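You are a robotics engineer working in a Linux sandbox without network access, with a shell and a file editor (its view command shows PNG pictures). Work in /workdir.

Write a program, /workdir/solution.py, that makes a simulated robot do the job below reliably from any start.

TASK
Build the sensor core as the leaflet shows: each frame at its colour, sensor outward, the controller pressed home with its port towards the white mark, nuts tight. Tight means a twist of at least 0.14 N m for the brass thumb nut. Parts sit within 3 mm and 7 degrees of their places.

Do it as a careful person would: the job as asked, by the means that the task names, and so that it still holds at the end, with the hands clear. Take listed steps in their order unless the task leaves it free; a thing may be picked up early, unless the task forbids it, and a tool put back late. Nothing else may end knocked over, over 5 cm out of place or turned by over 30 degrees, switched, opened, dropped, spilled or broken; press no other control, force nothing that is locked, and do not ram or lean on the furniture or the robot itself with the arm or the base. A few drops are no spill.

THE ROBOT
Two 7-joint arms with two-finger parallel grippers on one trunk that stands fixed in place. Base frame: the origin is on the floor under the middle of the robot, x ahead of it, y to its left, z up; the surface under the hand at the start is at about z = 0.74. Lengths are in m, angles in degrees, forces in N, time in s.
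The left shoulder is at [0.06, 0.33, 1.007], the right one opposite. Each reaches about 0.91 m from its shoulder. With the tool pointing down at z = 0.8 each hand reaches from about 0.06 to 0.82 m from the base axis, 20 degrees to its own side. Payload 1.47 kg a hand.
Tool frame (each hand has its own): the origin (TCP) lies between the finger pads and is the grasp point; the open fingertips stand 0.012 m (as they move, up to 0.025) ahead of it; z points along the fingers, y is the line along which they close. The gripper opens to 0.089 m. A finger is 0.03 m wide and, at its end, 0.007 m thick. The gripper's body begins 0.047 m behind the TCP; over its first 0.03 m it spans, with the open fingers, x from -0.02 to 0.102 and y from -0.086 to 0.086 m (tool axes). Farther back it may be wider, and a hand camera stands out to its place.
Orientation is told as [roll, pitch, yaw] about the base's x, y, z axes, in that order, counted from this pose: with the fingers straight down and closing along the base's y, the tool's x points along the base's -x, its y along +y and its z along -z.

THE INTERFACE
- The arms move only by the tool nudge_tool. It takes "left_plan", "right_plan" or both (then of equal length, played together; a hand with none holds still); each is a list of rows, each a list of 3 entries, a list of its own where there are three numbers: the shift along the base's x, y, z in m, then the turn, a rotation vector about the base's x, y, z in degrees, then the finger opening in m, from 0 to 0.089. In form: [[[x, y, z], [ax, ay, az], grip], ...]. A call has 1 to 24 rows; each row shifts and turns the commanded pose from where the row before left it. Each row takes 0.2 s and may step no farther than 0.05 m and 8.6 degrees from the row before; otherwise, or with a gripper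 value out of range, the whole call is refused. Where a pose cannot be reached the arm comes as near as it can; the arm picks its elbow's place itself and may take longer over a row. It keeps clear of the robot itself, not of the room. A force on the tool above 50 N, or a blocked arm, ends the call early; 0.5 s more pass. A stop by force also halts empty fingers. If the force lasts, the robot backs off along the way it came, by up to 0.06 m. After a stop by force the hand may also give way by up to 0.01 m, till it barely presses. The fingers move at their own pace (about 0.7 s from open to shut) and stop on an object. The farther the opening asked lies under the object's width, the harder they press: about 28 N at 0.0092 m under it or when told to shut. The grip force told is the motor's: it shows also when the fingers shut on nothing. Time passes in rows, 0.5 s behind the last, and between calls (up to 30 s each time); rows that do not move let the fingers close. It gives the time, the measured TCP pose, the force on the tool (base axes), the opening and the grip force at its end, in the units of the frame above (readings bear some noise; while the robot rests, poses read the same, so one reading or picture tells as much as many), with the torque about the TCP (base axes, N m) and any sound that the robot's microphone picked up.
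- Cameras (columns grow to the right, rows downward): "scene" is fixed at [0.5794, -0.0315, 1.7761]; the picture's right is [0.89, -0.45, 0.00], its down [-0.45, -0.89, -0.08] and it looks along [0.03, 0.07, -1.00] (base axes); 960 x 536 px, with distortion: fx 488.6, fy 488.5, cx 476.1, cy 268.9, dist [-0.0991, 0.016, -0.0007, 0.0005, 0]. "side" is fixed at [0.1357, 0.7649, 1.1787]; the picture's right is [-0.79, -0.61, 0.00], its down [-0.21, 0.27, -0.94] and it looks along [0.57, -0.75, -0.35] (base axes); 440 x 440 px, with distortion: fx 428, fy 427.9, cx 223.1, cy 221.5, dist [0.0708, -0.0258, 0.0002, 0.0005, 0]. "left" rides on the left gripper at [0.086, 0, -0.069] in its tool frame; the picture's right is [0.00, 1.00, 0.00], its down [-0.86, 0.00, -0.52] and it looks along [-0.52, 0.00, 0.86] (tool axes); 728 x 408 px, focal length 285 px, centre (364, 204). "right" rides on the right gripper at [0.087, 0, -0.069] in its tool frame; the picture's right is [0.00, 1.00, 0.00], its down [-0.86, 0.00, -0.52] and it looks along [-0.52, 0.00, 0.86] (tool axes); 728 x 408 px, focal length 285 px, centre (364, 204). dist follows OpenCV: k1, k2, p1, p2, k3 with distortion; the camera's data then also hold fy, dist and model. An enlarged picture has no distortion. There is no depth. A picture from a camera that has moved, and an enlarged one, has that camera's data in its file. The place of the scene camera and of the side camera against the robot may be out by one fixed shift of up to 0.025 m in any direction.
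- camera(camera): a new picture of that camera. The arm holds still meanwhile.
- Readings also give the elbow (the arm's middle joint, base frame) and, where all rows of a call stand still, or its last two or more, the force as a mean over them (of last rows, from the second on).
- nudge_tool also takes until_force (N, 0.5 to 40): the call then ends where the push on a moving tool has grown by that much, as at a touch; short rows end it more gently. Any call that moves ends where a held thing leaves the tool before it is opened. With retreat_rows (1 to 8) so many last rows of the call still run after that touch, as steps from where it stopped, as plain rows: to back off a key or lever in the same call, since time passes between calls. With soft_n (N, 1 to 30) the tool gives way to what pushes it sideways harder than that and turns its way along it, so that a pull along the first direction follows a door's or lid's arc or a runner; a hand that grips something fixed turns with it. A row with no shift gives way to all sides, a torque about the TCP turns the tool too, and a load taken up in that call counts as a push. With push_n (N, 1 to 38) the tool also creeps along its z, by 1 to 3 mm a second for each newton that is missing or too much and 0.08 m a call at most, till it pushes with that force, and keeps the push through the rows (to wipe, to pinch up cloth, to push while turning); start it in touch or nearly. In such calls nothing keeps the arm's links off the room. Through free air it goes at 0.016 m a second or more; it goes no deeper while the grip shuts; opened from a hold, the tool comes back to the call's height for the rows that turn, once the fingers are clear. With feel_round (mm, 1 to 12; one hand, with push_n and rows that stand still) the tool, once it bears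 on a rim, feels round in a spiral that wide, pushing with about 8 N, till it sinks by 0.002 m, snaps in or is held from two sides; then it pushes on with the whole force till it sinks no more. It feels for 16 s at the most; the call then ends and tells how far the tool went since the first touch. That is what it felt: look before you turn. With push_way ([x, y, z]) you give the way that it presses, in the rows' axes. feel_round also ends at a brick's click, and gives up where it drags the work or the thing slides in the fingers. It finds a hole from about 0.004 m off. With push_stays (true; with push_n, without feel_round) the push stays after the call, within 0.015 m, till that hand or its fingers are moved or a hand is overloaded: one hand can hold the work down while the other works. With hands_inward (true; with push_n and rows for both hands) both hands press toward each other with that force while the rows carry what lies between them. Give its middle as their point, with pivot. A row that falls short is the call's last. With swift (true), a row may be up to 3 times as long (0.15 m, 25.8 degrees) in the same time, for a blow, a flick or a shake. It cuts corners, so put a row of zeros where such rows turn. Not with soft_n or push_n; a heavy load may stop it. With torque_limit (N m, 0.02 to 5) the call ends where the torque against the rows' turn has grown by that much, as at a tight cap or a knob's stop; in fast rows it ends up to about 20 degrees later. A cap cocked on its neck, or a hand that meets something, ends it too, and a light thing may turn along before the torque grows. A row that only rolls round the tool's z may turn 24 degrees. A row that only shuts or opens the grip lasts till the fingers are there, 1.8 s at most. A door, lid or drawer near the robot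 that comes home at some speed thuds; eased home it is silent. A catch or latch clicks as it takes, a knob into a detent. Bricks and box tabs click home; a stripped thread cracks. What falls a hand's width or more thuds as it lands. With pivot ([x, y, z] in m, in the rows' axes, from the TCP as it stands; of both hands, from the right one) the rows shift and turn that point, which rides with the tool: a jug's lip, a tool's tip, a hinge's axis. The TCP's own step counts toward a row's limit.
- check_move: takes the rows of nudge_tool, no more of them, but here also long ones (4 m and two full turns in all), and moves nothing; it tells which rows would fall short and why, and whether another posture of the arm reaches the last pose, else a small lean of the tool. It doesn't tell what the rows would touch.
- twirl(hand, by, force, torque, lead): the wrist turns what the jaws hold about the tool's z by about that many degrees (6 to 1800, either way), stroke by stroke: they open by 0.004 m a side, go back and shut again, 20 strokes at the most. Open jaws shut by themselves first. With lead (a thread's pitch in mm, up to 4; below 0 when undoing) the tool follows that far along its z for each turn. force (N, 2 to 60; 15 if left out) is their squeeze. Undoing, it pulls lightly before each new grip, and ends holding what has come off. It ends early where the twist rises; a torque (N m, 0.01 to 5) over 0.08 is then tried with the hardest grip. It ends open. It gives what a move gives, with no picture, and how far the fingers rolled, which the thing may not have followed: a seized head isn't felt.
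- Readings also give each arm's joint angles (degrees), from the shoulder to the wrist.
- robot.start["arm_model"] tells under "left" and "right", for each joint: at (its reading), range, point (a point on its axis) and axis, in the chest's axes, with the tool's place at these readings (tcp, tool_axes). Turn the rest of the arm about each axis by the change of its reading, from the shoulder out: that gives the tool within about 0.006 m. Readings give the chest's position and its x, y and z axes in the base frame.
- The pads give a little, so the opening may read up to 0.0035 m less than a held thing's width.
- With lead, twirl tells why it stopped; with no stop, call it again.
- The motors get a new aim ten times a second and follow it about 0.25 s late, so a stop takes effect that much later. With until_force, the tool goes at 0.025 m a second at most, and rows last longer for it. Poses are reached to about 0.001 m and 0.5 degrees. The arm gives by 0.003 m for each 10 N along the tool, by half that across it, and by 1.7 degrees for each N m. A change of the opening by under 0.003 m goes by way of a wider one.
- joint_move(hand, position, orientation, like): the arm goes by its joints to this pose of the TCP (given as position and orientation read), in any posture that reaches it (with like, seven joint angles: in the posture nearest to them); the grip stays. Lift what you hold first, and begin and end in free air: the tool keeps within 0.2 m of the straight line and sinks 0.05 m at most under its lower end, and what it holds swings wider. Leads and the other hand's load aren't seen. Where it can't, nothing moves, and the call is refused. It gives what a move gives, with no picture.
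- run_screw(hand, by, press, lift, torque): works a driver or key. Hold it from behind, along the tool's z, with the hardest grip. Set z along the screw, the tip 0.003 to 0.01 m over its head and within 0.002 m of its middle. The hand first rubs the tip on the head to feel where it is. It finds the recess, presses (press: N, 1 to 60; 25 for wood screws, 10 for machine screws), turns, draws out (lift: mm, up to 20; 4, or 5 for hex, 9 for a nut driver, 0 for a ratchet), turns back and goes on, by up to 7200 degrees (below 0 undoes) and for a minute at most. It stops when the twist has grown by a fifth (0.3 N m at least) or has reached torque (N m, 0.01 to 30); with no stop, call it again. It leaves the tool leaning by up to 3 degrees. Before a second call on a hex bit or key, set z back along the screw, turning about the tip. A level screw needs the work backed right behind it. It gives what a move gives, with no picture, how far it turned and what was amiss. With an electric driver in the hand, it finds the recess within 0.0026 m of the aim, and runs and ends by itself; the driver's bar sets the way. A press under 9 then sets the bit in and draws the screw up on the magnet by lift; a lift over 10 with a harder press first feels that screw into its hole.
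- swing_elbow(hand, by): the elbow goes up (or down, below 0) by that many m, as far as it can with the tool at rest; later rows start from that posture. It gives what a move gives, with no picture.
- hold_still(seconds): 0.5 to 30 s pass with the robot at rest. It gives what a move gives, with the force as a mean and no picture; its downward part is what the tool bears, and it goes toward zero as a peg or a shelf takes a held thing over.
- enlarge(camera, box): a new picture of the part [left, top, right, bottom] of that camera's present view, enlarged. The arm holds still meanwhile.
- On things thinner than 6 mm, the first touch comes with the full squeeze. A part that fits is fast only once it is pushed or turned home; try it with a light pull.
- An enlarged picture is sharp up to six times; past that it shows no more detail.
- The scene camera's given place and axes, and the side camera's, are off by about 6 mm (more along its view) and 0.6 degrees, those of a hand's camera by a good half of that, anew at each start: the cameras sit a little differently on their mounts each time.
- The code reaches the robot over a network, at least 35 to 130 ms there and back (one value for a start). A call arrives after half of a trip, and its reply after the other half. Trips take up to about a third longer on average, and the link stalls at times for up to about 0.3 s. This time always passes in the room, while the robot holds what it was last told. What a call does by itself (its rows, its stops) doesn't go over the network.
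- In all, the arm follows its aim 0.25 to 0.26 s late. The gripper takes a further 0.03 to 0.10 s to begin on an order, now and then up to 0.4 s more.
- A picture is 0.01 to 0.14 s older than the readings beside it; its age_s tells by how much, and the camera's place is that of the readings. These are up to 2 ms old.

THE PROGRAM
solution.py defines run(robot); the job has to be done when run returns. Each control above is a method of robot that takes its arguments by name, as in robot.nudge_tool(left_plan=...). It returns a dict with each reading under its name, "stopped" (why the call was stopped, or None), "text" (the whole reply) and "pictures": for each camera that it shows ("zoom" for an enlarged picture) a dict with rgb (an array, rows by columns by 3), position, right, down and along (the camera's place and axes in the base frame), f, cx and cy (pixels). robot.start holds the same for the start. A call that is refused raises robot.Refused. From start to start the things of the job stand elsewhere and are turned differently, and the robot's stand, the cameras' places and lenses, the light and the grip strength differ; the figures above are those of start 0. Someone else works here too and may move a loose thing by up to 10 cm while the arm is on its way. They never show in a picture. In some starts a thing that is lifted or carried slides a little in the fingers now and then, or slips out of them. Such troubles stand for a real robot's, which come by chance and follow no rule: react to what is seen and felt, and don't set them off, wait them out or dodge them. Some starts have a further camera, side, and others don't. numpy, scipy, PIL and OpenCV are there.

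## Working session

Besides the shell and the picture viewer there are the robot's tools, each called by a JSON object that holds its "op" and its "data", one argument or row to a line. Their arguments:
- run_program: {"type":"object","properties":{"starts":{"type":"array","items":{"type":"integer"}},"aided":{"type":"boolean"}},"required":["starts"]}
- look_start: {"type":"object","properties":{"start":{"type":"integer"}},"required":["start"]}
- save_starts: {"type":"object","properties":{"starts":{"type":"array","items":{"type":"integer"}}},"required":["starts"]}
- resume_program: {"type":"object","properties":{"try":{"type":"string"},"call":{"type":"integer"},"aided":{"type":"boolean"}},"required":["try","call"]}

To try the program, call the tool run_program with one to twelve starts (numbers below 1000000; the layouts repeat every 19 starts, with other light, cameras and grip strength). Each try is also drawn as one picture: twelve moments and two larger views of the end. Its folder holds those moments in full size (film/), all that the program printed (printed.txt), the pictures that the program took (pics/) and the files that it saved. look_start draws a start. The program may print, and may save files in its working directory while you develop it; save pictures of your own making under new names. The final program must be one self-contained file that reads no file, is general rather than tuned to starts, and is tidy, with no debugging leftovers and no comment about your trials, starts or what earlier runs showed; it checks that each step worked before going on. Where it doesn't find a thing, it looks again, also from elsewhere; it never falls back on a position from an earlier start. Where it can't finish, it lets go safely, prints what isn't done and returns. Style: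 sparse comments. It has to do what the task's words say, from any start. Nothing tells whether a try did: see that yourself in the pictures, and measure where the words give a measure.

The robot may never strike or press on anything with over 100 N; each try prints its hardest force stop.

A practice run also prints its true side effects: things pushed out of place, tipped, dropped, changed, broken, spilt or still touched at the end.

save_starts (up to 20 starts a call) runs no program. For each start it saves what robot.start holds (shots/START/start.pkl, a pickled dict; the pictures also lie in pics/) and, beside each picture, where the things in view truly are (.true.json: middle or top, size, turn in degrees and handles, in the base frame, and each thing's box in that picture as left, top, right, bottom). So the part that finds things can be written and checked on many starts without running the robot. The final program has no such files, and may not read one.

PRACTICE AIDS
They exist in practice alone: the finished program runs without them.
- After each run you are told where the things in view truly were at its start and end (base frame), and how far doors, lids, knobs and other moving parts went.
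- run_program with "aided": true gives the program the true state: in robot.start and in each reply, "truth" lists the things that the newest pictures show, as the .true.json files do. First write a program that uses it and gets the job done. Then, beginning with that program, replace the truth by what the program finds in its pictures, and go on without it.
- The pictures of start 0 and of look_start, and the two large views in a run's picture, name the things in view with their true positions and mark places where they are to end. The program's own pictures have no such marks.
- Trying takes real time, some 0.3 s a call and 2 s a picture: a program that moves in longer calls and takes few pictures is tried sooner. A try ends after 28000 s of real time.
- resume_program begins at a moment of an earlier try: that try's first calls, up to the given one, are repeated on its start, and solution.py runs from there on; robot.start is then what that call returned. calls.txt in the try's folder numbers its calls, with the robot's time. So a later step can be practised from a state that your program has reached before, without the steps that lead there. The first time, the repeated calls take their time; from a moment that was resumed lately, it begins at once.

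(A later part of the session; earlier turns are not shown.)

```bash
cd /workdir && cat src/e_kinds.py
```

```text
# ---------------------------------------------------------------- the kinds of things

@dataclass(frozen=True)
class Pinch:
    """A place to grip, in mm: the fingers close along `across` with their tips `depth` past the centre.

    With no depth, the place is so thin that only the corners of slanting fingers get a hold on it.
    """
    centre: tuple
    across: tuple
    width: float
    depth: float
    cost: float = 0
    slope: float = 0.6

    @property
    def opening(self):
        return (self.width + (14 if self.depth else 9)) * MM

    def held(self, y, z, share=1.0, aside=0.0):
        """The thing's pose in the tool frame, from the tool's y and z in the thing's frame."""
        x = np.cross(y, z)
        lead = z * self.depth * share + x * aside if self.depth else -0.8 * z - 15 * x * np.sign(x[2] * z[2])
        return inv(pose(np.c_[x, y, z], (self.centre + lead) * MM - z * fingertip(self.width * MM)))


@dataclass(eq=False)
class Kind:
    """A rest is a pose in which the thing can lie on the table.

    It is the same after `period` degrees about its z, and after the half turn `swap` if it has one.
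    """
    name: str
    shape: Shape
    period: float
    rests: list
    pinches: tuple = ()
    swap: tuple = None

    def spun(self, T, turn):
        return turned(T, T[:3, :3] @ turn, apply(T, self.shape.middle * (0, 0, self.period != 360)))

    @property
    def stable(self):
        return [rest for rest in self.rests if np.abs(rest[2, :3]).max() > 0.98]

    def tipping(self, T, rest):
        """How far the thing may be off a rest, towards that pose, and still drop into it; a flat one, nearly on end."""
        up = rest[2, :3]
        aside = unit(T[2, :3] - up * (up @ T[2, :3]) + 1e-6 * rest[0, :3])
        angle = np.degrees(np.arctan2(*np.ptp(self.shape.corners @ np.c_[aside, up], axis=0)))
        return angle * (0.55 + 0.4 * ramp(angle, 66, 76))

    def tipped(self, T, rest):
        """By how many degrees a pose is off a rest."""
        if self.period == 1:
            return abs(between(T[2, :3], EZ) - between(rest[2, :3], EZ))
        return between(T[2, :3], rest[2, :3])

    def headings(self, rest, step):
        period = self.period if abs(rest[2, 2]) > 0.99 else 360
        return np.linspace(0, period, int(period / step) + 1, endpoint=False)


@dataclass(eq=False)
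class Thing:
    kind: Kind
    T: np.ndarray
    score: float = 0.0
    measured: bool = False
    seated: bool = False
    edges: float = 0.0
    fallen: bool = False

    @property
    def body(self):
        return self.kind.shape, self.T

    @property
    def middle(self):
        return apply(self.T, self.kind.shape.middle)

    @property
    def corners(self):
        return apply(self.T, self.kind.shape.corners)


def resting(shape, turn=(0, 0, 0), height=0.0):
    R = rot(turn)
    middle = R @ shape.middle
    return pose(R, (-middle[0], -middle[1], height * MM - (shape.corners @ R[2]).min()))


def kind(name, shape, period, rests, *pinches, swap=None):
    return Kind(name, shape, period, [resting(shape, *rest) for rest in rests], pinches, swap)


def all_round(height, width, depth, step, cost=0):
    return [Pinch((0, 0, height), tuple(towards(a)), width, depth, cost) for a in range(0, 180, step)]


X, Y, Z = (1, 0, 0), (0, 1, 0), (0, 0, 1)
UPRIGHT, RAISED, TOPPLED, FLIPPED = ((0, 0, 0), 0), ((0, 0, 0), 8), ((90, 0, 0), 0), ((180, 0, 0), 0)
ON_SIDE, ON_END = [TOPPLED, ((-90, 0, 0), 0)], [((0, 90, 0), 0), ((0, -90, 0), 0)]
FALLEN = [((tilt, 0, 0), height) for tilt in range(0, 76, 15) for height in (0, 22)]
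BASE = kind("base", base_shape(), 360, [UPRIGHT], Pinch((-38.5, 0, 33), X, 6.8, 9), Pinch((38.5, 0, 33), X, 6.8, 9))
BATTERY = kind("battery", battery_shape(), 360, [UPRIGHT, FLIPPED, *ON_SIDE, *ON_END],
               Pinch((0, 0, 10.5), Y, 27.4, 5), Pinch((0, 0, 10.5), X, 62.4, 5, 20), Pinch((0, 0, 8), Z, 16.3, 6, 40))
MOTOR = kind("motor", motor_shape(), 180, [UPRIGHT, FLIPPED, ON_SIDE[0], ON_END[0]],
             *all_round(13, 34.8, 6, 90), Pinch((0, 0, 13.5), Z, 27, 6, 60))
DECK = kind("deck", deck_shape(), 360, [((0, 0, 0), 10), UPRIGHT, FLIPPED],
            Pinch((0, 0, 7), Y, 29, 3.5), Pinch((0, 0, 0.8), Y, 44, 3, 8),
            Pinch((0, 12.75, 7), X, 40, 2.5, 15), Pinch((0, -12.75, 7), X, 40, 2.5, 15))
CONTROLLER = kind("controller", controller_shape(), 360, [UPRIGHT, FLIPPED, ((80, 0, 0), 0), ((-80, 0, 0), 0)],
                  Pinch((0, 0, 8.8), Y, 29.1, 4), Pinch((0.2, 0, 9.5), X, 52.2, 4.5, 20))
POSTS = kind("post", post_shape(), 90, [RAISED, UPRIGHT, TOPPLED], *all_round(70, 17.8, 10, 90),
             *all_round(56, 17.8, 10, 90, 30), *all_round(42, 17.8, 10, 90, 60), swap=(180, 0, 0))
TOP_BAR = Pinch((0, 37.3, 0), Z, 2, 10, slope=0.72)
BARS = [*(Pinch(tuple(37.35 * way), tuple(way), 8.3, 0, slope=0.5) for way in (EX, -EX, -EY)),
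        *(Pinch((x, y, 0), Z, 2, 8, 60, 0.72) for x, y in ((37.3, 0), (31, -31), (-31, -31)))]
FRAMES = {colour: kind(f"{colour} frame", frame_shape(colour), 360, [((90, 0, 0), 4.3), *FALLEN, FLIPPED],
                       TOP_BAR, *BARS, swap=(0, 0, 180)) for colour in SIDES}
TOP = kind("top frame", top_shape(), 90, [UPRIGHT, *(((tilt, 0, 0), 0) for tilt in (25, 50, 70, 150, 180))],
           *all_round(19, 22, 9, 45), *(Pinch((*(47.1 * way[:2]), 1.5), tuple(way), 8.8, 4, 80) for way in (EX, EY, -EX, -EY)))
NUT = kind("nut", nut_shape(), 1, [UPRIGHT, RAISED, FLIPPED, ((180, 0, 0), 8), ((48, 0, 0), 0), ((132, 0, 0), 0), TOPPLED],
           *all_round(8, 22, 4, 15))
COLLAR = collar_shape()
STAND = kind("stand", stand_shape(), 360, [UPRIGHT])
RACK = kind("rack", rack_shape(), 180, [UPRIGHT])

LEVEL, FREE, LOOSE = (5, 5, 0.01, 0.002, 0.002, 5), (4, 4, 4, 5, 5, 5), (8, 8, 8, 15, 15, 15)
WIDE = 5, 4, 2.5, 1.6, 1, 0.6


def buried(kind, T, hiders):
    """How deep a part would be in the plate of the base, the stand or the rack; only frames go into the rack."""
    plates, depth = (BASE.shape, STAND.shape, RACK.shape)[:2 if kind in FRAMES.values() else 3], 0
    for shape, where in hiders:
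        if shape in plates and kind.pinches:
            inside = shape.solids[0][2].max(0) - apply(inv(where) @ T, kind.shape.skin)
            within = ((inside > 0.008) & (inside < np.ptp(shape.corners, axis=0) - 0.008))[:, :2].all(1)
            depth = inside[within, 2].max(initial=depth)
    return depth


def judged(kind, T, views, hiders=(), play=LEVEL, reaches=(1.6, 1.0, 0.6)):
    """The thing as fitted from that pose, scored by its edges and its colours."""
    edges, T = fit(kind.shape, T, views, play, hiders=hiders, reaches=reaches)
    edges *= 1 - 0.6 * ramp(buried(kind, T, hiders), 0.0025, 0.006)
    return Thing(kind, T, np.sqrt(edges * max(0.0, tint(kind.shape, T, views, hiders))), edges=edges)


def merit(thing):
    return thing.score * thing.edges


def sure(thing):
    return thing.edges > 0.58 and thing.score > (0.3 if thing.edges > 0.68 else 0.45)


def levelled(thing):
    """The pose without the small tilt that a fit leaves on a thing that rests."""
    for rest in thing.kind.stable:
        up = thing.T[:3, :3] @ rest[2, :3]
        if between(up, EZ) < np.degrees(0.0009 / thing.kind.shape.radius):
            return turned(thing.T, np.degrees(np.cross(up, EZ)), thing.middle)
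    return thing.T


def refined(kind, T, views, span, turns, hiders=(), play=LEVEL, step=0.0015):
    """The best fit near a pose, within a span and over the given turns about the vertical."""
    middle = apply(T, kind.shape.middle)
    poses = [turned(T, EZ * angle, middle) for angle in turns]
    found = sweep(kind.shape, poses, views, grid(span, step), step, hiders, keep=min(3, len(poses)))
    return max((judged(kind, T, views, hiders, play) for _, T in found), key=lambda thing: thing.score)


def search(kind, view, centre, span, rests=None, keep=3, hiders=()):
    """Things of a kind in a picture, the likeliest first."""
    fine, found = np.degrees(0.0025 / kind.shape.radius), []
    seeds = [(score, T, rest) for rest in (kind.rests[:1] if rests is None else rests)
             for seek in [traced if kind is TOP and rest[2, 2] < 0 else spots]
             for score, T in seek(kind.shape, rest, kind.headings(rest, max(6, 1.5 * fine)), view, centre, span, keep)]
    seeds.sort(key=lambda seed: -seed[0])
    for score, T, rest in seeds[:keep + 8]:
        if score > 0.4 * seeds[0][0]:
            turns = kind.headings(rest, fine)
            if kind.shape.radius > 0.085 or kind.swap and len(turns) > 100:
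                turns = np.arange(-6, 7) * fine
            found.append(refined(kind, T, [view], 0.009, turns, hiders))
    return sorted(found, key=lambda thing: -thing.score)


def hunted(thing, views, hiders):
    """A poor fit made better, if that can be done by turns and shifts about all axes from coarse to fine."""
    shape, poses = thing.kind.shape, [thing.T]
    turns, shifts = (np.array(list(product(range(-n, n + 1), repeat=3))) for n in (1, 3))
    for step in np.array([3, 3, 3, 2, 2, 1.2]) * shape.radius / 50:
        poses = [turned(T, turn * np.degrees(2.5 * step / shape.radius), apply(T, shape.middle))
                 for T in poses for turn in turns]
        poses = [T for _, T in sweep(shape, poses, views, shifts * step, step, hiders, 3)]
    return max([thing, *(judged(thing.kind, T, views, hiders, LOOSE, WIDE[2:]) for T in poses)],
               key=lambda option: option.edges * (option.score + 0.2))


def sunk(thing, hiders):
    """How deep a thing would be in the table or in other things."""
    skin = apply(thing.T, thing.kind.shape.skin)
    return -min([skin[:, 2].min() - TABLE, *(shape.gap(apply(inv(T), skin)) for shape, T in hiders)])


def tumbled(thing, views, hiders):
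    """A poor fit made better by trying the thing's bare outline at all angles, and then its half turns."""
    kind, shape, step = thing.kind, thing.kind.shape.plain, thing.kind.shape.radius / 9
    ray = unit(thing.middle - views[0].eye)
    middle = thing.middle + ray * max(0, TABLE + 0.035 - thing.middle[2]) / ray[2]
    poses = [pose(rz(azimuth) @ rot(EY * tilt) @ rz(spin), middle) @ pose(p=-shape.middle) for tilt in range(0, 91, 15)
             for azimuth in np.linspace(0, 360, int(24 * np.sin(np.radians(tilt))) + 1, endpoint=False)
             for spin in range(0, min(kind.period, 180), 20 if kind.period == 360 else 45)]
    shifts = np.vstack([grid(4 * step, step) + ray * depth for depth in np.arange(-0.035, 0.035, step)])
    found = [Thing(replace(kind, shape=shape), T, score * tint(shape, T, views, hiders))
             for score, T in sweep(shape, poses, views, shifts, step, keep=40)]
    found = sorted((guess for guess in found if sunk(guess, hiders) < 2 * step), key=lambda guess: -guess.score)
    fits = [judged(kind, hunted(guess, views, hiders).T, views, hiders, FREE) for guess in found[:3]]
    best = max([thing, *fits], key=lambda option: merit(option) - (sunk(option, hiders) > 0.007))
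    turns = [Thing(kind, turned(best.T, axis * 180, best.middle)) for axis in best.T[:3, :3].T if not kind.swap]
    return max((hunted(option, views, hiders) for option in (best, *turns)), key=merit)


def resolved(guess, views, hiders):
    """The thing as several pictures show it, from a guess out of the first; also how well that bears out."""
    kind, ray = guess.kind, unit(guess.middle - views[0].eye)
    level = refined(kind, guess.T, views, 0.006, [0], hiders)
    free = judged(kind, level.T, views, hiders, FREE)
    if free.edges < 0.5:
        poses = [shifted(guess.T, ray * depth) for depth in np.arange(-0.05, 0.03, 0.004)]
        for _, T in sweep(kind.shape, poses, views, grid(0.004, 0.002), 0.002, hiders, 2):
            free = max(free, judged(kind, T, views, hiders, LOOSE, WIDE), key=merit)
    return merit(level) + merit(free), free


def oriented(thing, views, hiders):
    """The thing the way round that the pictures show, where it looks much the same another way round."""
    kind = thing.kind
    if kind is NUT and abs(thing.T[2, 2]) > 0.5:
        over = turned(thing.T, thing.T[:3, 0] * 180, apply(thing.T, EZ * 7.75 * MM))
        flipped, upright = sorted((thing, judged(kind, over, views, hiders, FREE)), key=lambda nut: nut.T[2, 2])
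        return flipped if agreement(COLLAR, flipped.T, views, hiders) > 0.3 else upright
    if kind.period < 360:
        return thing
    if kind not in FRAMES.values():
        return max(thing, refined(kind, kind.spun(thing.T, EZ * 180), views, 0.003, [0], hiders, FREE), key=merit)
    turns = (0, 90) if abs(thing.T[2, 2]) > 0.3 else (0,)
    poses = [faced(kind, kind.spun(thing.T, EZ * turn), views, hiders, 0) for turn in turns]
    return max((judged(kind, T, views, hiders, FREE) for T in poses), key=lambda option: option.edges)


def faced(kind, T, views, hiders, doubt):
    """A frame's pose with the sensor on the side where the pictures show it, if they leave no doubt."""
    views = [view for view in views if abs(unit(view.eye - T[:3, 3]) @ T[:3, 2]) > 0.22]
    other = kind.spun(T, EY * 180)
    return other if tint(kind.shape, other, views, hiders) > tint(kind.shape, T, views, hiders) + doubt else T


def way_up(frame, before, views):
    """A frame's pose as it most likely came from the one before, or as the row of pads under its sensor shows."""
    x, y = np.meshgrid(np.arange(-7.5, 7.6, 0.25), np.arange(-7.5, -5.1, 0.2))
    points, wave = np.c_[x.ravel(), y.ravel(), [2.7] * x.size] * MM, np.exp(2j * np.pi * x[0] / 2.54)

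    def evidence(T):
        patches = [sample(view.tones, view.project(apply(T, points)).reshape(*x.shape, 2))[..., 0]
                   for view in views if unit(view.eye - T[:3, 3]) @ T[:3, 2] > 0.3]
        pads = sum(np.abs(cv2.blur(patch - patch.mean(), (1, 5)) @ wave).max() / len(wave) for patch in patches)
        return pads + np.exp(2 * np.trace(T[:3, :3].T @ before[:3, :3])) / 400

    return max(frame.T, frame.kind.spun(frame.T, frame.kind.swap), key=evidence)


@dataclass(frozen=True, eq=False)
class Step:
    """A part's seat in the core, how far above it the fit begins (mm), and the tool's greatest lean there."""
    kind: Kind
    seat: np.ndarray
    entry: float
    lean: float

    def seats(self):
        return [self.seat @ at(yaw=a) for a in range(0, 360, max(15, int(self.kind.period)))]


RODS = quarters([ROD, ROD])
FOOT = np.array([(x, y, 0.006) for x, y in product(np.linspace(-0.07, 0.07, 15), repeat=2)])
STEPS = [
    Step(BATTERY, at(0, -19, FLOOR), 4.1, 20),
    Step(MOTOR, at(0, 19.5, FLOOR - 0.3), 4.4, 20),
    Step(DECK, at(0, 0, SUPPORT), 5.7, 16),
    Step(CONTROLLER, at(0, 0, SUPPORT + 3.9), 6.2, 8),
    *(Step(POSTS, at(x, y, FLOOR), ROD_TIP - FLOOR, 25) for x, y in RODS),
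    *(Step(FRAMES[colour], at(yaw=SIDES[colour] + 90) @ at(0, -ROD, FLOOR + 42.2) @ pose(rot(EX * 90)), 71.8, 50)
      for colour in ("blue", "green", "red", "yellow")),
    Step(TOP, at(0, 0, FLOOR + POST), ROD_TIP - FLOOR - POST, 20),
    *(Step(NUT, at(x, y, FLOOR + POST + 3), ROD_TIP - FLOOR - POST - 3, 1) for x, y in RODS),
]
```

```bash
cd /workdir && ls runs/040_start0 | grep -v "^k[0-9]" ; ls runs/ | tail -40; ls runs/027_start20 2>/dev/null
```

```text
calls.txt
film
film.png
log.txt
pics
poses.txt
printed.txt
solution.py
027_start48
027_start51
027_start59
027_start66
028_start23
029_start23
030_start23
031_start23
032_start23
032_start4
033_start1
033_start10
033_start12
033_start13
033_start14
033_start15
033_start2
033_start3
033_start4
033_start6
033_start8
033_start9
034_start12
035_start12
036_start8
037_start12
038_start12
039_start8
040_start0
040_start11
040_start16
040_start17
040_start18
040_start20
040_start21
040_start22
040_start23
040_start28
040_start5
040_start7
```

```bash
cd /workdir && cat src/g_hands.py
```

```text
# ---------------------------------------------------------------- handling things

RELEASE = 8 * MM
LEANS = (0, *(sign * lean for lean in (5, 10, 15, 21, 28, 36, 41, 45, 60) for sign in (1, -1)))
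STILL, TIPS = np.zeros(3), EZ * fingertip(0)


@dataclass(eq=False)
class Grasp:
    """`held` is the thing's pose in the tool frame."""
    arm: Arm
    pinch: Pinch
    held: np.ndarray
    cost: float = 0


def hold_of(arm):
    return Grasp(arm, arm.pinch, arm.held)


def hand_points(T, opening):
    points = apply(T, hand_shape(round(min(opening, OPEN) / MM)).skin)
    return points[points[:, 2] < TABLE + 0.16]


def lowest(T, pinch):
    """The height over the table of the hand's lowest corner, less a margin for all but the fingers."""
    corners = hand_shape(round(pinch.width)).corners
    return (apply(T, corners)[:, 2] - 0.006 * (corners[:, 2] < -0.06)).min() - TABLE


def drawn_out(T, thing):
    """Where the hand goes on letting go; the top frame, stood on its edge, would hang on a rising finger."""
    return shifted(T, -0.1 * T[:3, 2]) if thing and thing.kind is TOP and lean_of(T) > 55 else backed(T, 0.03)


def strain(arm, T):
    return 40 * max(0, arm.stretch(T) - 0.4)


class Handler(Bench):
    """Picks things up and puts them down."""

    def __init__(self, robot):
        super().__init__(robot)
        self.tried, self.missed = [], []

    def grasps(self, thing):
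        """The ways in which a hand can reach round the thing as it lies, the plainest first."""
        up, height, ways = thing.T[2, :3], self.ceiling(thing) - thing.corners[:, 2].min(), []
        for pinch in thing.kind.pinches:
            slope = abs(up @ pinch.across)
            shares = (1, 0.55, 0, -0.35) if thing.kind is POSTS else (1, 0.55, 0)
            asides = (0, 5, -5, 10, -10, 14, -14) + (22, -22, 30, -30) * (pinch is TOP_BAR)
            places = list(product(shares, asides)) if pinch.depth else [(1, 0)]
            if slope < pinch.slope and (pinch.depth or abs(up[2]) > 0.45):
                ways += [(abs(lean) + 40 * (1 - share) + 2 * abs(aside) + pinch.cost + 60 * max(0, slope - 0.15),
                          pinch, flip * np.array(pinch.across), lean, share, aside)
                         for flip, lean, (share, aside) in product((1, -1), LEANS, places)]
        for cost, pinch, y, lean, share, aside in sorted(ways, key=FIRST):
            z = rot(y * lean) @ unit(y * (y @ up) - up)
            held = pinch.held(y, z, share, aside)
            T = thing.T @ inv(held)
            if lowest(T, pinch) > (0.0015 if pinch.depth else -0.003) and (pinch.depth or 0.6 < abs(z[2]) < 0.95):
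                yield from (Grasp(arm, pinch, held, cost) for arm in self.arms if arm.works(T, height))

    def room(self, thing, grasp):
        """The open hand's distance from the other things, or -1 if it would be on the thing itself."""
        points = hand_points(thing.T @ inv(grasp.held), grasp.pinch.opening)
        if thing.kind.shape.gap(apply(inv(thing.T), points)) < 0.001:
            return -1
        return self.clearance(points, thing)

    def suits(self, arm, T):
        """A tool that leans far needs a closer check of the joints, and of what is under the wrist."""
        if lean_of(T) < 20:
            return True
        angles = arm.posture(T)
        if angles is None or abs(angles[6]) > 168 or arm.elbow_room(angles) < 0.015:
            return False
        hubs = np.array([arm.linkage.forward(angles)[1][4], wrist_point(T)])
        gaps = [shape.gap(apply(inv(P), hubs)) for shape, P in self.near(hubs[1], 0.2, arm.load)]
        return min([hubs[:, 2].min() - TABLE, *gaps]) > 0.07

    def target(self, grasp, thing, step):
        """The cost of the best of the part's like seats for a hand that holds it so, and that seat; or None."""
        arm, pinch, held, shape = grasp.arm, grasp.pinch, grasp.held, thing.kind.shape
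        home = self.core.T @ step.seat
        lean = lean_of(home @ inv(held))
        if lean > step.lean + 1 or not pinch.depth or lowest(home @ inv(held), pinch) < 0.0125:
            return None
        if thing.kind is NUT and norm(apply(held, shape.middle)[:2]) > 0.003:
            return None
        height = max(step.entry * MM + 0.016, self.ceiling(thing) - apply(home, shape.corners)[:, 2].min())
        poses = [(seat, self.core.T @ seat @ inv(held)) for seat in step.seats()]
        options = [(2 * lean + abs(arm.wrist(T) - 170) / 30 + strain(arm, T), seat, T)
                   for seat, T in poses if arm.works(T, height)]
        for cost, seat, T in sorted(options, key=FIRST):
            if self.clearance(hand_points(T, pinch.width * MM + RELEASE), thing) > 0.001 and self.suits(arm, T):
                return cost, seat
        return None

    def passing(self, grasp, thing, step):
        """How a frame held by its side goes over to the other hand: the cost, its pose and the new grasp; or None."""
        giver, taker, options = grasp.arm, self.other(grasp.arm), []
        for flip in (1, -1) if grasp.pinch in BARS else ():
            taken = Grasp(taker, TOP_BAR, TOP_BAR.held(flip * EZ, -EY))
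            a, b = grasp.held[2, :3], taken.held[2, :3]
            fingers = apply(grasp.held @ inv(taken.held), hand_shape(16).skin)
            if not 70 < between(a, b) < 125 or hand_shape(17).gap(fingers) < 0.004:
                continue
            onward = self.target(taken, thing, step)
            if onward is None:
                continue
            along, up = unit(a - b), -unit(a + b)
            for x, y, turn in product((0.45, 0.55), (0, 0.1, -0.1), range(-60, 61, 20)):
                T = pose(rz(turn - 90 * giver.side) @ [along, np.cross(up, along), up], (x, y, TABLE + 0.21))
                hands = [(way.arm, T @ inv(way.held)) for way in (grasp, taken)]
                ours, theirs = (apply(P, [-0.1 * EZ, LENS]) for _, P in hands)
                apart = np.linalg.norm(ours[:, None] - theirs, axis=-1).min()
                if apart > 0.16 and all(arm.reaches(P) and arm.reaches(backed(P, 0.1)) for arm, P in hands):
                    cost = sum(abs(arm.wrist(P) - 180) / 30 + strain(arm, P) for arm, P in hands)
                    options.append((onward[0] + cost + abs(turn) / 5 + 300 * max(0, 0.22 - apart), T, taken, hands))
        return next((option[:3] for option in sorted(options, key=FIRST)
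                     if all(self.suits(arm, P) and self.suits(arm, backed(P, 0.1)) for arm, P in option[3])), None)

    def laying(self, grasp, thing, step=None):
        """The best way to lay down a thing held so: the cost, and the tool's pose over the origin."""
        kind, held, options = thing.kind, grasp.held, []
        upright = np.degrees(np.arctan2(*(held[:3, :3] @ kind.rests[0][2, :3])[[0, 2]] * (1, -1)))
        for lean in (*np.outer([*range(-50, 71, 5), np.clip(upright, -45, 70)], EY), EX * 60, EX * -60):
            T = pose(rot(lean) @ DOWN)
            part = T @ held
            low = apply(part, kind.shape.corners)[:, 2].min()
            fall = max(0, low + 0.0015 - TABLE - lowest(T, grasp.pinch))
            T = shifted(T, (*-apply(part, kind.shape.middle)[:2], TABLE + fall - low))
            for rest in kind.stable:
                off = kind.tipped(part, rest)
                cost = norm(lean) / 2 + abs(lean[0]) + 2 * off + 8000 * fall + 3 * kind.tipped(rest, kind.rests[0])
                options.append((cost + 1000 * (fall > 0.004 or off > 80 or off > kind.tipping(part, rest) - 2), T))
        return min(options, key=FIRST)

    def choose(self, thing, step, detours=True):
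        """A grasp that takes the thing to its seat, or else to the other hand or to where it can be gripped anew."""
        kind, best = thing.kind, (np.inf, None, thing.T)
        poses = [thing.T, kind.spun(thing.T, kind.swap)] if kind.swap else [thing.T]
        ways = [(0, self.target), (60, self.passing), (100, self.laying)]
        for (detour, way), T in product(ways if detours else ways[:1], poses):
            thing.T = T
            detour += 150 * (kind in FRAMES.values() and T is not poses[0])
            for grasp in takewhile(lambda grasp: grasp.cost + detour < best[0], self.grasps(thing)):
                onward = way(grasp, thing, step)
                if onward is None:
                    continue
                hand = T @ inv(grasp.held)
                cost = grasp.cost + detour + onward[0] + strain(grasp.arm, hand)
                cost += 25 * sum(np.abs(grasp.held - held).max() < 0.1 for held in self.tried)
                cost += 30 * self.missed.count(grasp.pinch) ** 2
                if cost < best[0] and (room := self.room(thing, grasp)) > 0.0015 and self.suits(grasp.arm, hand):
                    best = min(best, (cost + 4000 * max(0, 0.008 - room), grasp, T), key=FIRST)
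        _, grasp, thing.T = best
        if grasp is None or self.missed.count(grasp.pinch) > 2:
            if self.missed and detours:
                self.drag(thing)
            self.missed.append(None)
            raise Trouble(f"the {kind.name} cannot be gripped where it lies")
        note("grasp", grasp.arm.name, round(best[0]), grasp.cost, grasp.pinch, thing.T @ inv(grasp.held))  #dbg
        return grasp

    def approach(self, thing, grasp):
        self.rise(grasp.arm)
        grasp.arm.fingers(grasp.pinch.opening)
        self.travel(grasp.arm, self.above_all(grasp.arm, backed(thing.T @ inv(grasp.held), 0.05)))

    def pick(self, thing, grasp):
        self.park(self.other(grasp.arm))
        self.approach(thing, grasp)
        view = grasp.arm.view(around(thing.corners, 0.008))
        score, T = fit(thing.kind.shape, thing.T, [view], (1, 1, 0.01, 0.01, 0.01, 0.5),
                       hiders=self.near(thing.middle, 0.1, thing))
        note("before pick", score, (T - thing.T)[:3, 3] * 1e3)  #dbg
        snap("pick", [view], [Thing(thing.kind, T)])  #dbg
        if score < (0.18 if grasp.pinch.width < 3 else 0.3):
            raise Trouble(f"the {thing.kind.name} is no longer where it was")
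        thing.T = T
        self.grip(thing, grasp)

    def grip(self, thing, grasp):
        """Brings the open fingers round the thing and closes them."""
        arm, pinch = grasp.arm, grasp.pinch
        self.tried.append(grasp.held)
        self.missed.append(pinch)
        goal, tips = thing.T @ inv(grasp.held), EZ * fingertip(pinch.width * MM)
        out = way_out(goal)
        over = min(0.03, (thing.corners @ out).max() + 0.006 - (apply(goal, arm.hand[0].corners) @ out).min())
        stopped = arm.move(backed(goal, over), step=0.01, until_force=8)
        if not stopped:
            arm.settle(backed(goal, over), tips, 0.001)
            stopped = arm.steer(*arm.miss(backed(goal, 0.001), tips), tips, int(over / 0.003) + 1, until_force=6)
        if stopped and arm.miss(goal, tips)[0] @ out < -0.002:
            raise Trouble(f"the fingers met something beside the {thing.kind.name}")
        arm.settle(goal, tips)
        for _ in range(0 if pinch.depth else 6):
            if arm.force @ out < 2.5:
                arm.steer(-MM * out, STILL, tips)
        note("at grasp", *arm.miss(goal, tips), arm.force)  #dbg
        arm.fingers(0)
        note("gripped", arm.gap * 1e3, arm.force)  #dbg
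        if not -0.0045 < arm.gap - pinch.width * MM < 0.003 or arm.gap < 0.0006:
            raise Trouble(f"the fingers did not close on the {thing.kind.name}")
        held = inv(arm.T) @ thing.T
        across, centre = held[:3, :3] @ pinch.across, apply(held, np.array(pinch.centre) * MM)
        held = turned(held, np.degrees(np.cross(across, EY * np.sign(across[1]))), centre)
        arm.load, arm.pinch, arm.held, self.missed = thing, pinch, shifted(held, -EY * centre[1]), []

    def lift(self, arm, height=0.025):
        """Lifts the held thing; a nut that its thread has caught must not take the core along."""
        for _ in range(6 if arm.load.kind is NUT and self.on_core(arm.load) else 0):
            arm.move(lifted(arm.aim, 0.002))
            if arm.force[2] < -3:
                raise Trouble("the nut is caught on its rod")
        stopped = arm.move(lifted(arm.aim, height), step=0.005, until_force=25)
        note("lifted", arm.gap * 1e3, arm.force)  #dbg
        self.check_hold(arm)
        if stopped:
            raise Trouble(f"the {arm.load.kind.name} does not come free")

    def release(self, arm):
        thing, arm.load = arm.load, None
        thing.T = arm.T @ arm.held
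        self.withdraw(arm, arm.pinch.width * MM + RELEASE, thing)

    def withdraw(self, arm, opening, thing=None):
        arm.fingers(opening)
        arm.move(drawn_out(arm.aim, thing), step=0.008)
        self.rise(arm)

    def lower(self, arm, goal):
        """Brings a held thing from just over the table down on to it and lets go."""
        self.check_hold(arm)
        arm.settle(lifted(goal, 0.015), within=0.0015)
        if not arm.steer(-EZ * 0.018, STILL, STILL, 12, until_force=4):
            arm.steer(-EZ * 0.004, STILL, STILL, 3, until_force=4)
        note("laid", *arm.miss(goal, np.zeros(3)), arm.force)  #dbg
        self.release(arm)

    def set_down(self, arm):
        """Lays the held thing on a free spot that both hands reach."""
        self.park(self.other(arm))
        thing, options = arm.load, []
        _, laying = self.laying(hold_of(arm), thing)
        for x, y in product(np.arange(0.36, 0.68, 0.02), np.arange(-0.36, 0.37, 0.02)):
            spot = np.array([x, y, TABLE + 0.005])
            room = self.clearance(spot + grid(thing.kind.shape.radius + 0.02, 0.008), thing)
            if room > 0.004:
                far = max(norm(other.shoulder - spot) for other in self.arms)
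                options.append((0.5 * norm(spot - thing.middle) + 3 * max(0, far - 0.66) - 6 * room, x, y))
        for _, x, y in sorted(options)[:80]:
            azimuth = heading((x, y, 0) - arm.shoulder)
            for wrist in (90, 60, 120, 270, 240, 300, 180, 35):
                T = pose(rz(azimuth + arm.side * wrist), (x, y, 0)) @ laying
                if all(arm.works(P, 0.11) and self.clearance(hand_points(P, arm.pinch.opening), thing) > 0.012
                       and self.suits(arm, P) for P in (T, drawn_out(T, thing))):
                    self.travel(arm, lifted(T, 0.015))
                    return self.lower(arm, T)
        raise Trouble(f"there is no room to lay the {thing.kind.name} down")

    def pass_over(self, giver, T, grasp):
        """Holds the thing out in that pose for the other hand to take."""
        thing, taker = giver.load, grasp.arm
        self.park(taker)
        self.travel(giver, T @ inv(giver.held))
        self.check_hold(giver)
        self.travel(taker, backed(thing.T @ inv(grasp.held), 0.1))
        views = [arm.view(around(thing.corners, 0.02), self.other(arm).hand) for arm in (giver, taker)]
        self.check_hold(giver)
        seen = judged(thing.kind, thing.T, views[:1], (), LOOSE, WIDE)
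        seen = judged(thing.kind, hunted(seen, views[:1], ()).T, views, (), FREE, (1, 0.6))
        note("to pass", seen, seen.edges, "was", thing)  #dbg
        snap("pass", views, [seen])  #dbg
        if seen.edges < 0.4:
            raise Trouble(f"the {thing.kind.name} cannot be made out in the fingers")
        thing.T, giver.held = seen.T, inv(giver.T) @ seen.T
        taker.fingers(grasp.pinch.opening)
        self.grip(thing, grasp)
        giver.load = None
        giver.fingers(giver.pinch.opening)
        giver.move(backed(giver.aim, 0.1), step=0.015)
        self.park(giver)

    def regrip(self, arm, step):
        passing = self.passing(hold_of(arm), arm.load, step)
        return self.pass_over(arm, *passing[1:]) if passing else self.set_down(arm)

    def bear(self, arm, goal, opening, force):
        """Comes down on something with the fingertips till they push that hard, or less hard after a snap."""
        arm.heard = ""
        arm.fingers(opening)
        self.travel(arm, lifted(goal, 0.012))
        arm.settle(lifted(goal, 0.007), TIPS, 0.001)
        tare = arm.force
        for _ in range(14):
            shift, turn = arm.miss(goal, TIPS)
            push = arm.force - tare
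            note("  bear", shift * -1e3, push)  #dbg
            if push[2] > (12 if "snap" in arm.heard else force):
                return
            arm.steer(0.1 * MM * push * (1, 1, 0) - EZ * 0.003, turn, TIPS, 2)

    def let_up(self, arm):
        arm.steer(EZ * 0.03, STILL, TIPS, 4)
        self.rise(arm)
        arm.fingers(0.05)

    def drag(self, thing):
        """Draws a thing that cannot be gripped into the open, with shut fingertips pressed on top of it."""
        arm, skin, options = self.nearest(thing.middle), apply(thing.T, thing.kind.shape.skin), []
        tight = min(self.clearance(skin, thing), 0.002) - 0.0015
        for way in (0.05 * towards(angle) for angle in range(0, 360, 30)):
            rooms = [self.clearance(skin + way * share, thing) for share in (0.1, 0.3, 0.6, 1)]
            for point, yaw in product(skin[::len(skin) // 20] if min(rooms) > tight else (), range(0, 360, 30)):
                top = skin[np.linalg.norm((skin - point)[:, :2], axis=1) < 0.012, 2].max()
                T = tool((*point[:2], top + TIPS[2]), yaw)
                cost = 0.3 * norm((point - thing.middle)[:2]) - sum(rooms) + abs(arm.wrist(T) - 180) / 1e5
                options.append((cost, T, way))
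        for _, T, way in sorted(options, key=FIRST):
            path = (hand_points(shifted(T, way * share), 0) for share in (0, 0.3, 0.6, 1))
            if arm.works(T, 0.12) and arm.reaches(shifted(T, way)) and all(self.clearance(p, thing) > 0.002 for p in path):
                note("drag", thing, T, way)  #dbg
                self.park(self.other(arm))
                self.bear(arm, T, 0, 3)
                arm.move(shifted(arm.aim, way), step=0.005, until_force=12)
                thing.T, self.missed = shifted(thing.T, way), []
                return self.let_up(arm)

    def core_site(self):
        """Where the base should stand for the hands to build on it; None if it does well where it is."""
        core = self.core
        posts = np.array([post.middle for post in self.loose(POSTS)])
        frames = [(step.seat, list(takewhile(lambda grasp: grasp.cost < 16, self.grasps(frame))))
                  for step in STEPS if step.kind in FRAMES.values() for frame in self.loose(step.kind)]

        def distant(T):
            rods = apply(T, np.c_[RODS, [0] * 4] * MM)
            able = [a for a in self.arms if np.linalg.norm((rods - a.shoulder)[:, :2], axis=1).max() < 0.675]
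            served = any(np.linalg.norm((posts - a.shoulder)[:, :2], axis=1).max() < 0.69 for a in able)
            return 0.12 * (2 - len(able)) + (not served)

        def awkward(T):
            return sum(not any(g.arm.works(T @ at(yaw=turn) @ seat @ inv(g.held), 0.11) for g in grasps)
                       for seat, grasps in frames for turn in (-12, 0, 12)) / 3

        best, options = (distant(core.T) + awkward(core.T), None), []
        for x, y, turn in product(np.arange(0.38, 0.62, 0.01), np.arange(-0.2, 0.21, 0.01), range(-45, 46, 15)):
            T = pose(rz(turn) @ core.T[:3, :3], (x, y, TABLE))
            options.append((distant(T) + 0.3 * norm(T[:3, 3] - core.T[:3, 3]) + abs(turn) / 4000 + 0.02, T))
        for cost, T in sorted(options, key=FIRST):
            if cost >= best[0]:
                break
            room = self.clearance(apply(T, FOOT), core)
            cost += 3 * (0.03 - room)
            if room > 0.008 and cost < best[0]:
                best = min(best, (cost + awkward(T), T), key=FIRST)
        note("core to", best)  #dbg
        return best[1]

    def place_core(self, arm):
        """Brings the base to where the hands can build on it, close over the table if the way is free."""
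        core = self.core
        if not core.measured:
            self.find_core(arm)
        site = self.core_site()
        if site is None:
            return
        grasps = (grasp for hand in (arm, self.other(arm)) for grasp in self.grasps(core) if grasp.arm is hand
                  and hand.works(site @ inv(grasp.held), 0.13) and self.room(core, grasp) > 0.002)
        grasp = next(grasps, None)
        if grasp is None:
            raise Trouble("the base cannot be gripped where it stands")
        arm, core.measured = grasp.arm, False
        self.pick(core, grasp)
        self.lift(arm, 0.015)
        goal = site @ inv(arm.held)
        way = [np.vstack([hand_points(T, arm.gap), apply(lifted(T, -0.015) @ arm.held, FOOT)])
               for T in arm.line(arm.aim, lifted(goal, 0.015), 0.01)]
        if min(self.clearance(points, core) for points in way) < 0.004 or arm.move(lifted(goal, 0.015), step=0.015):
            self.check_hold(arm)
            self.travel(arm, lifted(goal, 0.015))
        self.lower(arm, goal)
```

```bash
cd /workdir && cat dbg.py dev.py; sed -n 1,232p src/b_models.py | grep -n -A22 "def post_shape\|def frame_shape\|def base_shape"
```

```text
# ---- debugging
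import pickle, time, os
_D = {"b": None, "n": 0, "t0": time.time()}
def _f(w):
    if isinstance(w, Thing): return f"<{w.kind.name} {_f(w.T)} s{w.score:.2f}>"
    if isinstance(w, np.ndarray) and w.shape == (4, 4):
        t = np.degrees(np.arccos(np.clip(w[2, 2], -1, 1)))
        return f"({w[0,3]*1e3:.1f},{w[1,3]*1e3:.1f},{w[2,3]*1e3:.1f}|{heading(w[:3,0]):.1f}" + (f" t{t:.1f})" if t > .05 else ")")
    if isinstance(w, np.ndarray): return "[" + " ".join(f"{v:.1f}" if abs(v) > 1 else f"{v:.2f}" for v in w.ravel()) + "]"
    if isinstance(w, (list, tuple)): return "[" + " ".join(map(_f, w)) + "]"
    if isinstance(w, Pinch): return f"w{w.width}"
    if isinstance(w, float): return f"{w:.3g}"
    return str(w)
def note(*words):
    b = _D["b"]
    with open("log.txt", "a") as f:
        f.write((f"{b.arms[0].readings['time']:.0f} #{_D['calls']} " + (f"[real {time.time() - _D['t0']:.0f} cpu {time.process_time():.0f}] " if str(words[0]).startswith("====") else "") if b else "") + " ".join(map(_f, words)) + "\n")
def keep(tag, **data):
    _D["n"] += 1
    pickle.dump(data, open(f"k{_D['n']:03d}_{tag}.pkl", "wb"))
def snap(tag, views, things, others=()):
    _D["n"] += 1
    ims = []
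    for v in views:
        im = (255 * (v.rgb[..., ::-1] / 255.) ** .75).astype(np.uint8)
        for group, col in ((others, (0, 255, 255)), (things, (255, 0, 255))):
            for t in group:
                hid = [o.body for o in _D["b"].things if o.kind is not t.kind or norm(o.middle - t.middle) > .025]
                for p in v.outline(*t.body, hid, 250)[1]: cv2.circle(im, tuple(((p - .5) * 16).astype(int)), 12, col, -1, cv2.LINE_AA, 4)
        ims.append(im)
    cv2.imwrite(f"k{_D['n']:03d}_{tag}.jpg", np.hstack(ims) if len(ims) < 3 else np.vstack([np.hstack(ims[:3]), np.hstack(ims[3:])]), [1, 88])
    data = dict(views=[dict(jpg=cv2.imencode(".jpg", v.rgb, [1, 96, 7, 0x111111])[1], f=v.f, cx=v.centre[0], cy=v.centre[1], camera=v.camera,
                            hiders=[(s.solids, T) for s, T in v.hiders]) for v in views],
                things=[(t.kind.name, t.T) for t in things], world=[(t.kind.name, t.T, t.seated, t.measured) for t in _D["b"].things])
    data["truth"] = _D.get("truth")
    pickle.dump(data, open(f"k{_D['n']:03d}_{tag}.pkl", "wb"))
    note(f"  snap k{_D['n']:03d}_{tag}")
class _Count:
    def __init__(s, r): s._r = r
    def __getattr__(s, k):
        a = getattr(s._r, k)
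        if k in ("start", "Refused"): return a
        def g(**kw):
            _D["calls"] += 1
            if time.time() - _D["t0"] > _D.get("limit", 7800):
                _D["limit"] = 1e9
                raise Lost("out of real time")
            r = a(**kw)
            hard = r.get("hardest press of base, trunk or arm so far")
            if hard and hard != _D.get("hard"): _D["hard"] = hard; note("PRESS", hard); print("PRESS", hard, _D["calls"])
            if r.get("truth"): _D["truth"] = r["truth"]
            for line in r.get("text", "").split("\n"):
                if any(w in line for w in ("sound", "heard", "click", "thud", "microphone", "crack", "slid", "left the")): note("SOUND", line, [k for k in r if not k.startswith(("left", "right"))])
            if "right_elbow" in r:
                with open("poses.txt", "a") as f:
                    f.write(repr((_D["calls"], k, {n: r[n] for n in r if n.startswith(("left_", "right_")) or n in ("time", "stopped")}, kw)) + "\n")
            return r
        return g
def begin(b):
    _D["b"], _D["calls"] = b, 0
    b.robot = _Count(b.robot)
    for a in b.arms: a.robot = b.robot
def only(b): pass
_run = run
def run(robot):
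    try:
        _run(robot)
    except Exception as e:
        import traceback
        note("CRASH", traceback.format_exc()); print("CRASH", repr(e))
import glob,pickle,inspect,time
for f in sorted(glob.glob('/workdir/src/[a-y]_*.py')): exec(compile(open(f).read(),f,'exec'))
exec(open('/workdir/dbg.py').read())
def note(*w): print(*map(_f,w))
def snap(*a): pass
np.set_printoptions(suppress=True,linewidth=170,precision=3)
def given(pic,off=0):
    u,_,vt=np.linalg.svd(np.array([pic['right'],pic['down'],pic['along']]).T)
    return pose(u@vt,np.array(pic['position'])-off)
def draw(view,items,crop=True,scale=1,hiders=(),size=None):
    im=(255*(view.rgb[...,::-1]/255.)**.7).astype(np.uint8);us=[]
    for sh,T in items:
        _,u,n,_=view.outline(sh,T,hiders);us.append(u)
    U=np.vstack(us) if us else np.zeros((0,2))
    x0=y0=0
    if crop and len(U):
        x0,y0=np.maximum(U.min(0)-25,0).astype(int);x1,y1=(U.max(0)+25).astype(int);im=im[y0:y1,x0:x1]
    if size: scale=min(size[0]/im.shape[1],size[1]/im.shape[0])
    im=cv2.resize(im,None,fx=scale,fy=scale,interpolation=cv2.INTER_CUBIC)
    for p in U: cv2.circle(im,tuple((((p-[x0,y0])*scale-.5)*16).astype(int)),16,(255,0,255),-1,cv2.LINE_AA,4)
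    return im
def tile(ims,out,cols):
    h=max(i.shape[0] for i in ims);w=max(i.shape[1] for i in ims)
    M=np.zeros((((len(ims)+cols-1)//cols)*h,cols*w,3),np.uint8)
    for k,i in enumerate(ims): M[(k//cols)*h:(k//cols)*h+i.shape[0],(k%cols)*w:(k%cols)*w+i.shape[1]]=i
    cv2.imwrite(out,M)
def show(T): return f"{np.round(T[:3,3]*1e3,2)} yaw {heading(T[:3,0]):.2f} z {np.round(T[:3,2],3)}"
def dims(builder,sets,free,reaches=(1.2,.8,.5,.4,.3),**fixed):
    """sets: list of [T,views,play]; fits named dimensions"""
    par={k:v.default for k,v in inspect.signature(builder).parameters.items()};par.update(fixed);p0=dict(par)
    for reach in np.array(reaches)*MM:
        sh=builder(**par);D=[(builder(**{**par,k:par[k]+1e-4}).table[:,:3]-sh.table[:,:3])/1e-4 for k in free]
        rows=[];ns=len(sets)
        for i,(T,views,play) in enumerate(sets):
            for v in views:
                P,N,o,w=v.match(sh,T,reach);loc=apply(inv(T),P)
                ix=((loc[:,None]-sh.table[None,:,:3])**2).sum(-1).argmin(1)
                J=np.zeros((len(P),6*ns));J[:,6*i:6*i+6]=twist_rows(P,N,T[:3,3],np.eye(3))
                rows.append(np.c_[J,np.array([((d[ix]@T[:3,:3].T)*N).sum(1) for d in D]).T,o,w])
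        rows=np.vstack(rows)
        st=np.r_[np.concatenate([1/(np.array(s[2],float)*[MM,MM,MM,1,1,1])**2 for s in sets]),np.ones(len(free))*.25]
        x=robust_solve(rows[:,:-2],rows[:,-2],rows[:,-1],reach,st,np.r_[np.zeros(6*ns),[par[k]-p0[k] for k in free]])
        for i,s in enumerate(sets): s[0]=twisted(s[0],x[6*i:6*i+6],s[0][:3,3],np.eye(3))
        for k,d in zip(free,x[6*ns:]): par[k]+=d
    print(builder.__name__,{k:round(float(par[k]),2) for k in free})
    return builder(**par),par
def V(d): return View(d,d['camera'].copy())
def multi(pairs,views,reaches=(5,3,2,1.2,.8,.5)):
    """mount calibration from several level things"""
    n=len(pairs);st=1/np.array([0.02,0.02,0.002,0.5,0.5,10]*n+[.005]*3+[.6]*3)**2
    g=[v.camera for v in views];x=np.zeros(6*n+6);now=[T for _,T in pairs]
    for reach in np.array(reaches)*MM:
        rows=[]
        for i,(sh,T) in enumerate(pairs):
            for v in views:
                P,N,o,w=v.match(sh,now[i],reach,[(pairs[j][0],now[j]) for j in range(n) if j!=i])
                J=np.zeros((len(P),6*n));J[:,6*i:6*i+6]=twist_rows(P,N,T[:3,3],np.eye(3))
                rows.append(np.c_[J,-twist_rows(P,N,v.eye,v.camera[:3,:3]),o,w])
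        rows=np.vstack(rows);x=x+robust_solve(rows[:,:-2],rows[:,-2],rows[:,-1],reach,st,x)
        now=[twisted(T,x[6*i:6*i+6],T[:3,3],np.eye(3)) for i,(_,T) in enumerate(pairs)];m=pose(rot(x[-3:]),x[-6:-3])
        for v,c in zip(views,g): v.camera=c@m
    return m,now
from truth import truth
def scene_view(s):
    p=pickle.load(open(f'/workdir/shots/{s}/start.pkl','rb'))['pictures']['scene']
    K=np.array([[p['f'],0,p['cx']-.5],[0,p.get('fy',p['f']),p['cy']-.5],[0,0,1]])
    K2=np.array([[2*p['f'],0,2*p['cx']-.5],[0,2*p['f'],2*p['cy']-.5],[0,0,1]]);h,w=p['rgb'].shape[:2]
    m=cv2.initUndistortRectifyMap(K,np.array(p.get('dist',[0]*5),float),None,K2,(2*w,2*h),cv2.CV_32FC1)
    return View(dict(rgb=cv2.remap(p['rgb'],*m,cv2.INTER_CUBIC),f=2*p['f'],cx=2*p['cx'],cy=2*p['cy']),given(p))
def true_pose(t):
    c=np.array(t['centre'])*1e3;n=t['name']
    if 'sensor' in n: return n.split()[0],at(*c,t['yaw'])@pose(rot(EX*90))
    k={'core base':'base','black corner post':'post','orange battery pack':'battery','drive motor':'motor','green deck board':'deck','top frame':'top','brass thumb nut':'nut'}[n]
    return k,at(c[0],c[1],t['foot_top_z'][0]*1e3,t['yaw'])
def load(path):
    """views, things, world of a snap"""
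    d=pickle.load(open(path,'rb'));views=[]
    for v in d['views']:
        hid=[]
        for solids,T in v['hiders']:
            s=Shape();s.solids=solids;hid.append((s,T))
        views.append(View(dict(rgb=cv2.imdecode(v['jpg'],1),f=v['f'],cx=v['cx'],cy=v['cy']),v['camera'],hid))
    K={k.name:k for k in [BASE,BATTERY,MOTOR,DECK,CONTROLLER,POSTS,TOP,NUT,STAND,RACK,*FRAMES.values()]}
    return views,[Thing(K[n],T) for n,T in d['things']],[Thing(K[n],T,0.6,m,s) for n,T,s,m in d['world']]
import json
def pic(path):
    d=json.load(open(path.replace('.png','.json')));d['rgb']=cv2.imread(path)[...,::-1].copy()
    return View(d,given(d))
def anchor(view,shape,T,hiders=()):
    """corrects a view's camera so that the shape is at T"""
    _,P,_,_=None,None,None,None
    mid=apply(T,shape.middle)
    f=sweep(shape,[turned(T,EZ*a,mid) for a in(-2,0,2)],[view],grid(.03,.0015),.0015,hiders,keep=3)
    s,P=max((fit(shape,P,[view],(9,9,9,2,2,2),hiders=hiders,reaches=(2.5,1.6,1,.6,.4,.3)) for _,P in f),key=lambda f:f[0])
    view.camera=T@inv(P)@view.camera
    return s
def ortho(view,T,x0,x1,y0,y1,z,ppm=12):
    x,y=np.meshgrid(np.arange(x0,x1,1/ppm),np.arange(y1,y0,-1/ppm))
    u=view.project(apply(T,np.stack([x,y,np.full_like(x,z)],-1)*MM))
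    im=cv2.remap(view.rgb,(u-.5).astype(np.float32),None,cv2.INTER_CUBIC)
    im=(255*(im[...,::-1]/255.)**.55).astype(np.uint8)
    for a in range(int(np.ceil(x0/5))*5,int(x1),5):
        c=int((a-x0)*ppm);cv2.line(im,(c,0),(c,8),(0,255,255));cv2.putText(im,str(a),(c-8,20),0,.35,(0,255,255))
    for a in range(int(np.ceil(y0/5))*5,int(y1),5):
        c=int((y1-a)*ppm);cv2.line(im,(0,c),(8,c),(0,255,255));cv2.putText(im,str(a),(10,c+4),0,.35,(0,255,255))
    return im
9:def base_shape():
10-    s = Shape(2.5)
11-    s.solid(rect(-62, 62, -62, 62), 0, PLATE - 0.2)
12-    for strip in quarters([[59.9, 29.9], [51.3, 29.9], [51.3, -29.9], [59.9, -29.9]]):
13-        s.paint(strip, PLATE, closed=False)
14-    for colour, spots in zip(SIDES, quarters([[56.5, -22], [56.5, 0], [56.5, 22]])):
15-        s.mark(colour, spots, PLATE)
16-    for x, y in quarters([ROD, ROD]):
17-        s.prism(circle(x, y, 2.8), PLATE, 93, "--")
18-        s.prism(circle(x, y, 3.0), 94, ROD_TIP - 2, "--")
19-    s.walls(rect(-32.2, 32.2, -33.7, -4.3), PLATE, PLATE + 3.3, hole=True)
20-    s.walls(np.array([[-35, -19], [-35, -36], [35, -36], [35, -19]]), PLATE, PLATE + 3.3, closed=False)
21-    s.walls(circle(0, 19.5, 18.25), PLATE, PLATE + 3.3, hole=True)
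22-    s.walls(circle(0, 19.5, 20.3), PLATE, PLATE + 3.3)
23-    for x, y in ((38.5, 11), (-38.5, 0)):
24-        s.prism(rect(x - 3.4, x + 3.4, -17.9, 17.9), PLATE, SUPPORT, "-a")
25-        s.prism(circle(x, y, 1.9), SUPPORT, 46, "--")
26-    for bracket in quarters([[40.1, 60.4], [40.1, 56.6], [56.6, 56.6], [56.6, 40.1], [60.4, 40.1]]):
27-        s.walls(bracket, PLATE, PLATE + 3.9, closed=False)
28-    return s
29-
30-
31-def battery_shape():
--
109:def post_shape():
110-    s = Shape(1.2)
111-    s.solid(rect(-8.9, 8.9, -8.9, 8.9), 0, POST)
112-    for z, face in ((POST, EZ), (0, -EZ)):
113-        s.paint(circle(0, 0, 3.3), z, face)
114-        for notch in quarters([[8.9, -1.5], [4.9, -1.5], [4.9, 1.5], [8.9, 1.5]]):
115-            s.paint(notch, z, face, closed=False)
116-        for k, i in product(range(4), (-1, 1)):
117-            R = rz(90 * k)
118-            s.edge(R @ [8.9, i * 1.8, z], R @ [8.9, i * 8.1, z], face, R @ EX)
119-    s.step = 3.5
120-    s.walls(rect(-8.9, 8.9, -8.9, 8.9, 0.8), 0, POST, "--")
121-    for z in (8, 30, 54, 76):
122-        s.mark("dark", quarters([9.4, 0]), z)
123-    s.mark("not dark", quarters([21, 0]), -2)
124-    s.mark("not dark", quarters([21, 0]), POST + 2)
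125-    return s
126-
127-
128:def frame_shape(colour):
129-    """Lies in the xy plane, its top towards y and its sensor towards z."""
130-    s = Shape(2.5)
131-    s.walls(np.vstack(quarters([[41.5, -26.5], [41.5, 26.5]])), -1, 1, "aa")
132-    corner = [[41.5, 26.5], [26.5, 41.5], [25.5, 33.2], [33.2, 25.5]]
133-    for block in [*quarters(rect(33.2, 41.5, -26.5, 26.5)), *quarters(corner), rect(-14.9, 14.9, -11.9, 11.9)]:
134-        s.solid(block, -1, 1)
135-    for z, face in ((1, EZ), (-1, -EZ)):
136-        for line in ([[33.2, -22], [33.2, 22]], [[19.65, 16], [27.65, 24]], [[16, 19.65], [24, 27.65]]):
137-            for copy in quarters(line):
138-                s.paint(copy, z, face, closed=False)
139-        for i in (-1, 1):
140-            s.edge([i * 14.9, -10, z], [i * 14.9, 10, z], face)
141-            s.edge([-9, i * 11.9, z], [9, i * 11.9, z], face)
142-        s.mark(colour, np.vstack(quarters([[37.3, -18], [37.3, 18]])), z * 1.4 - 0.4)
143-    s.mark(colour, rect(-7, 7, -4, 4), -1.8)
144-    s.mark("not " + colour, rect(-7, 7, -4, 4), 2.7)
145-    s.step = 1.5
146-    s.prism(rect(-12.7, 12.7, -8.7, 8.7, 2.5), 1, 2.7, "-a")
147-    return s
148-
149-
150-def top_shape():
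```

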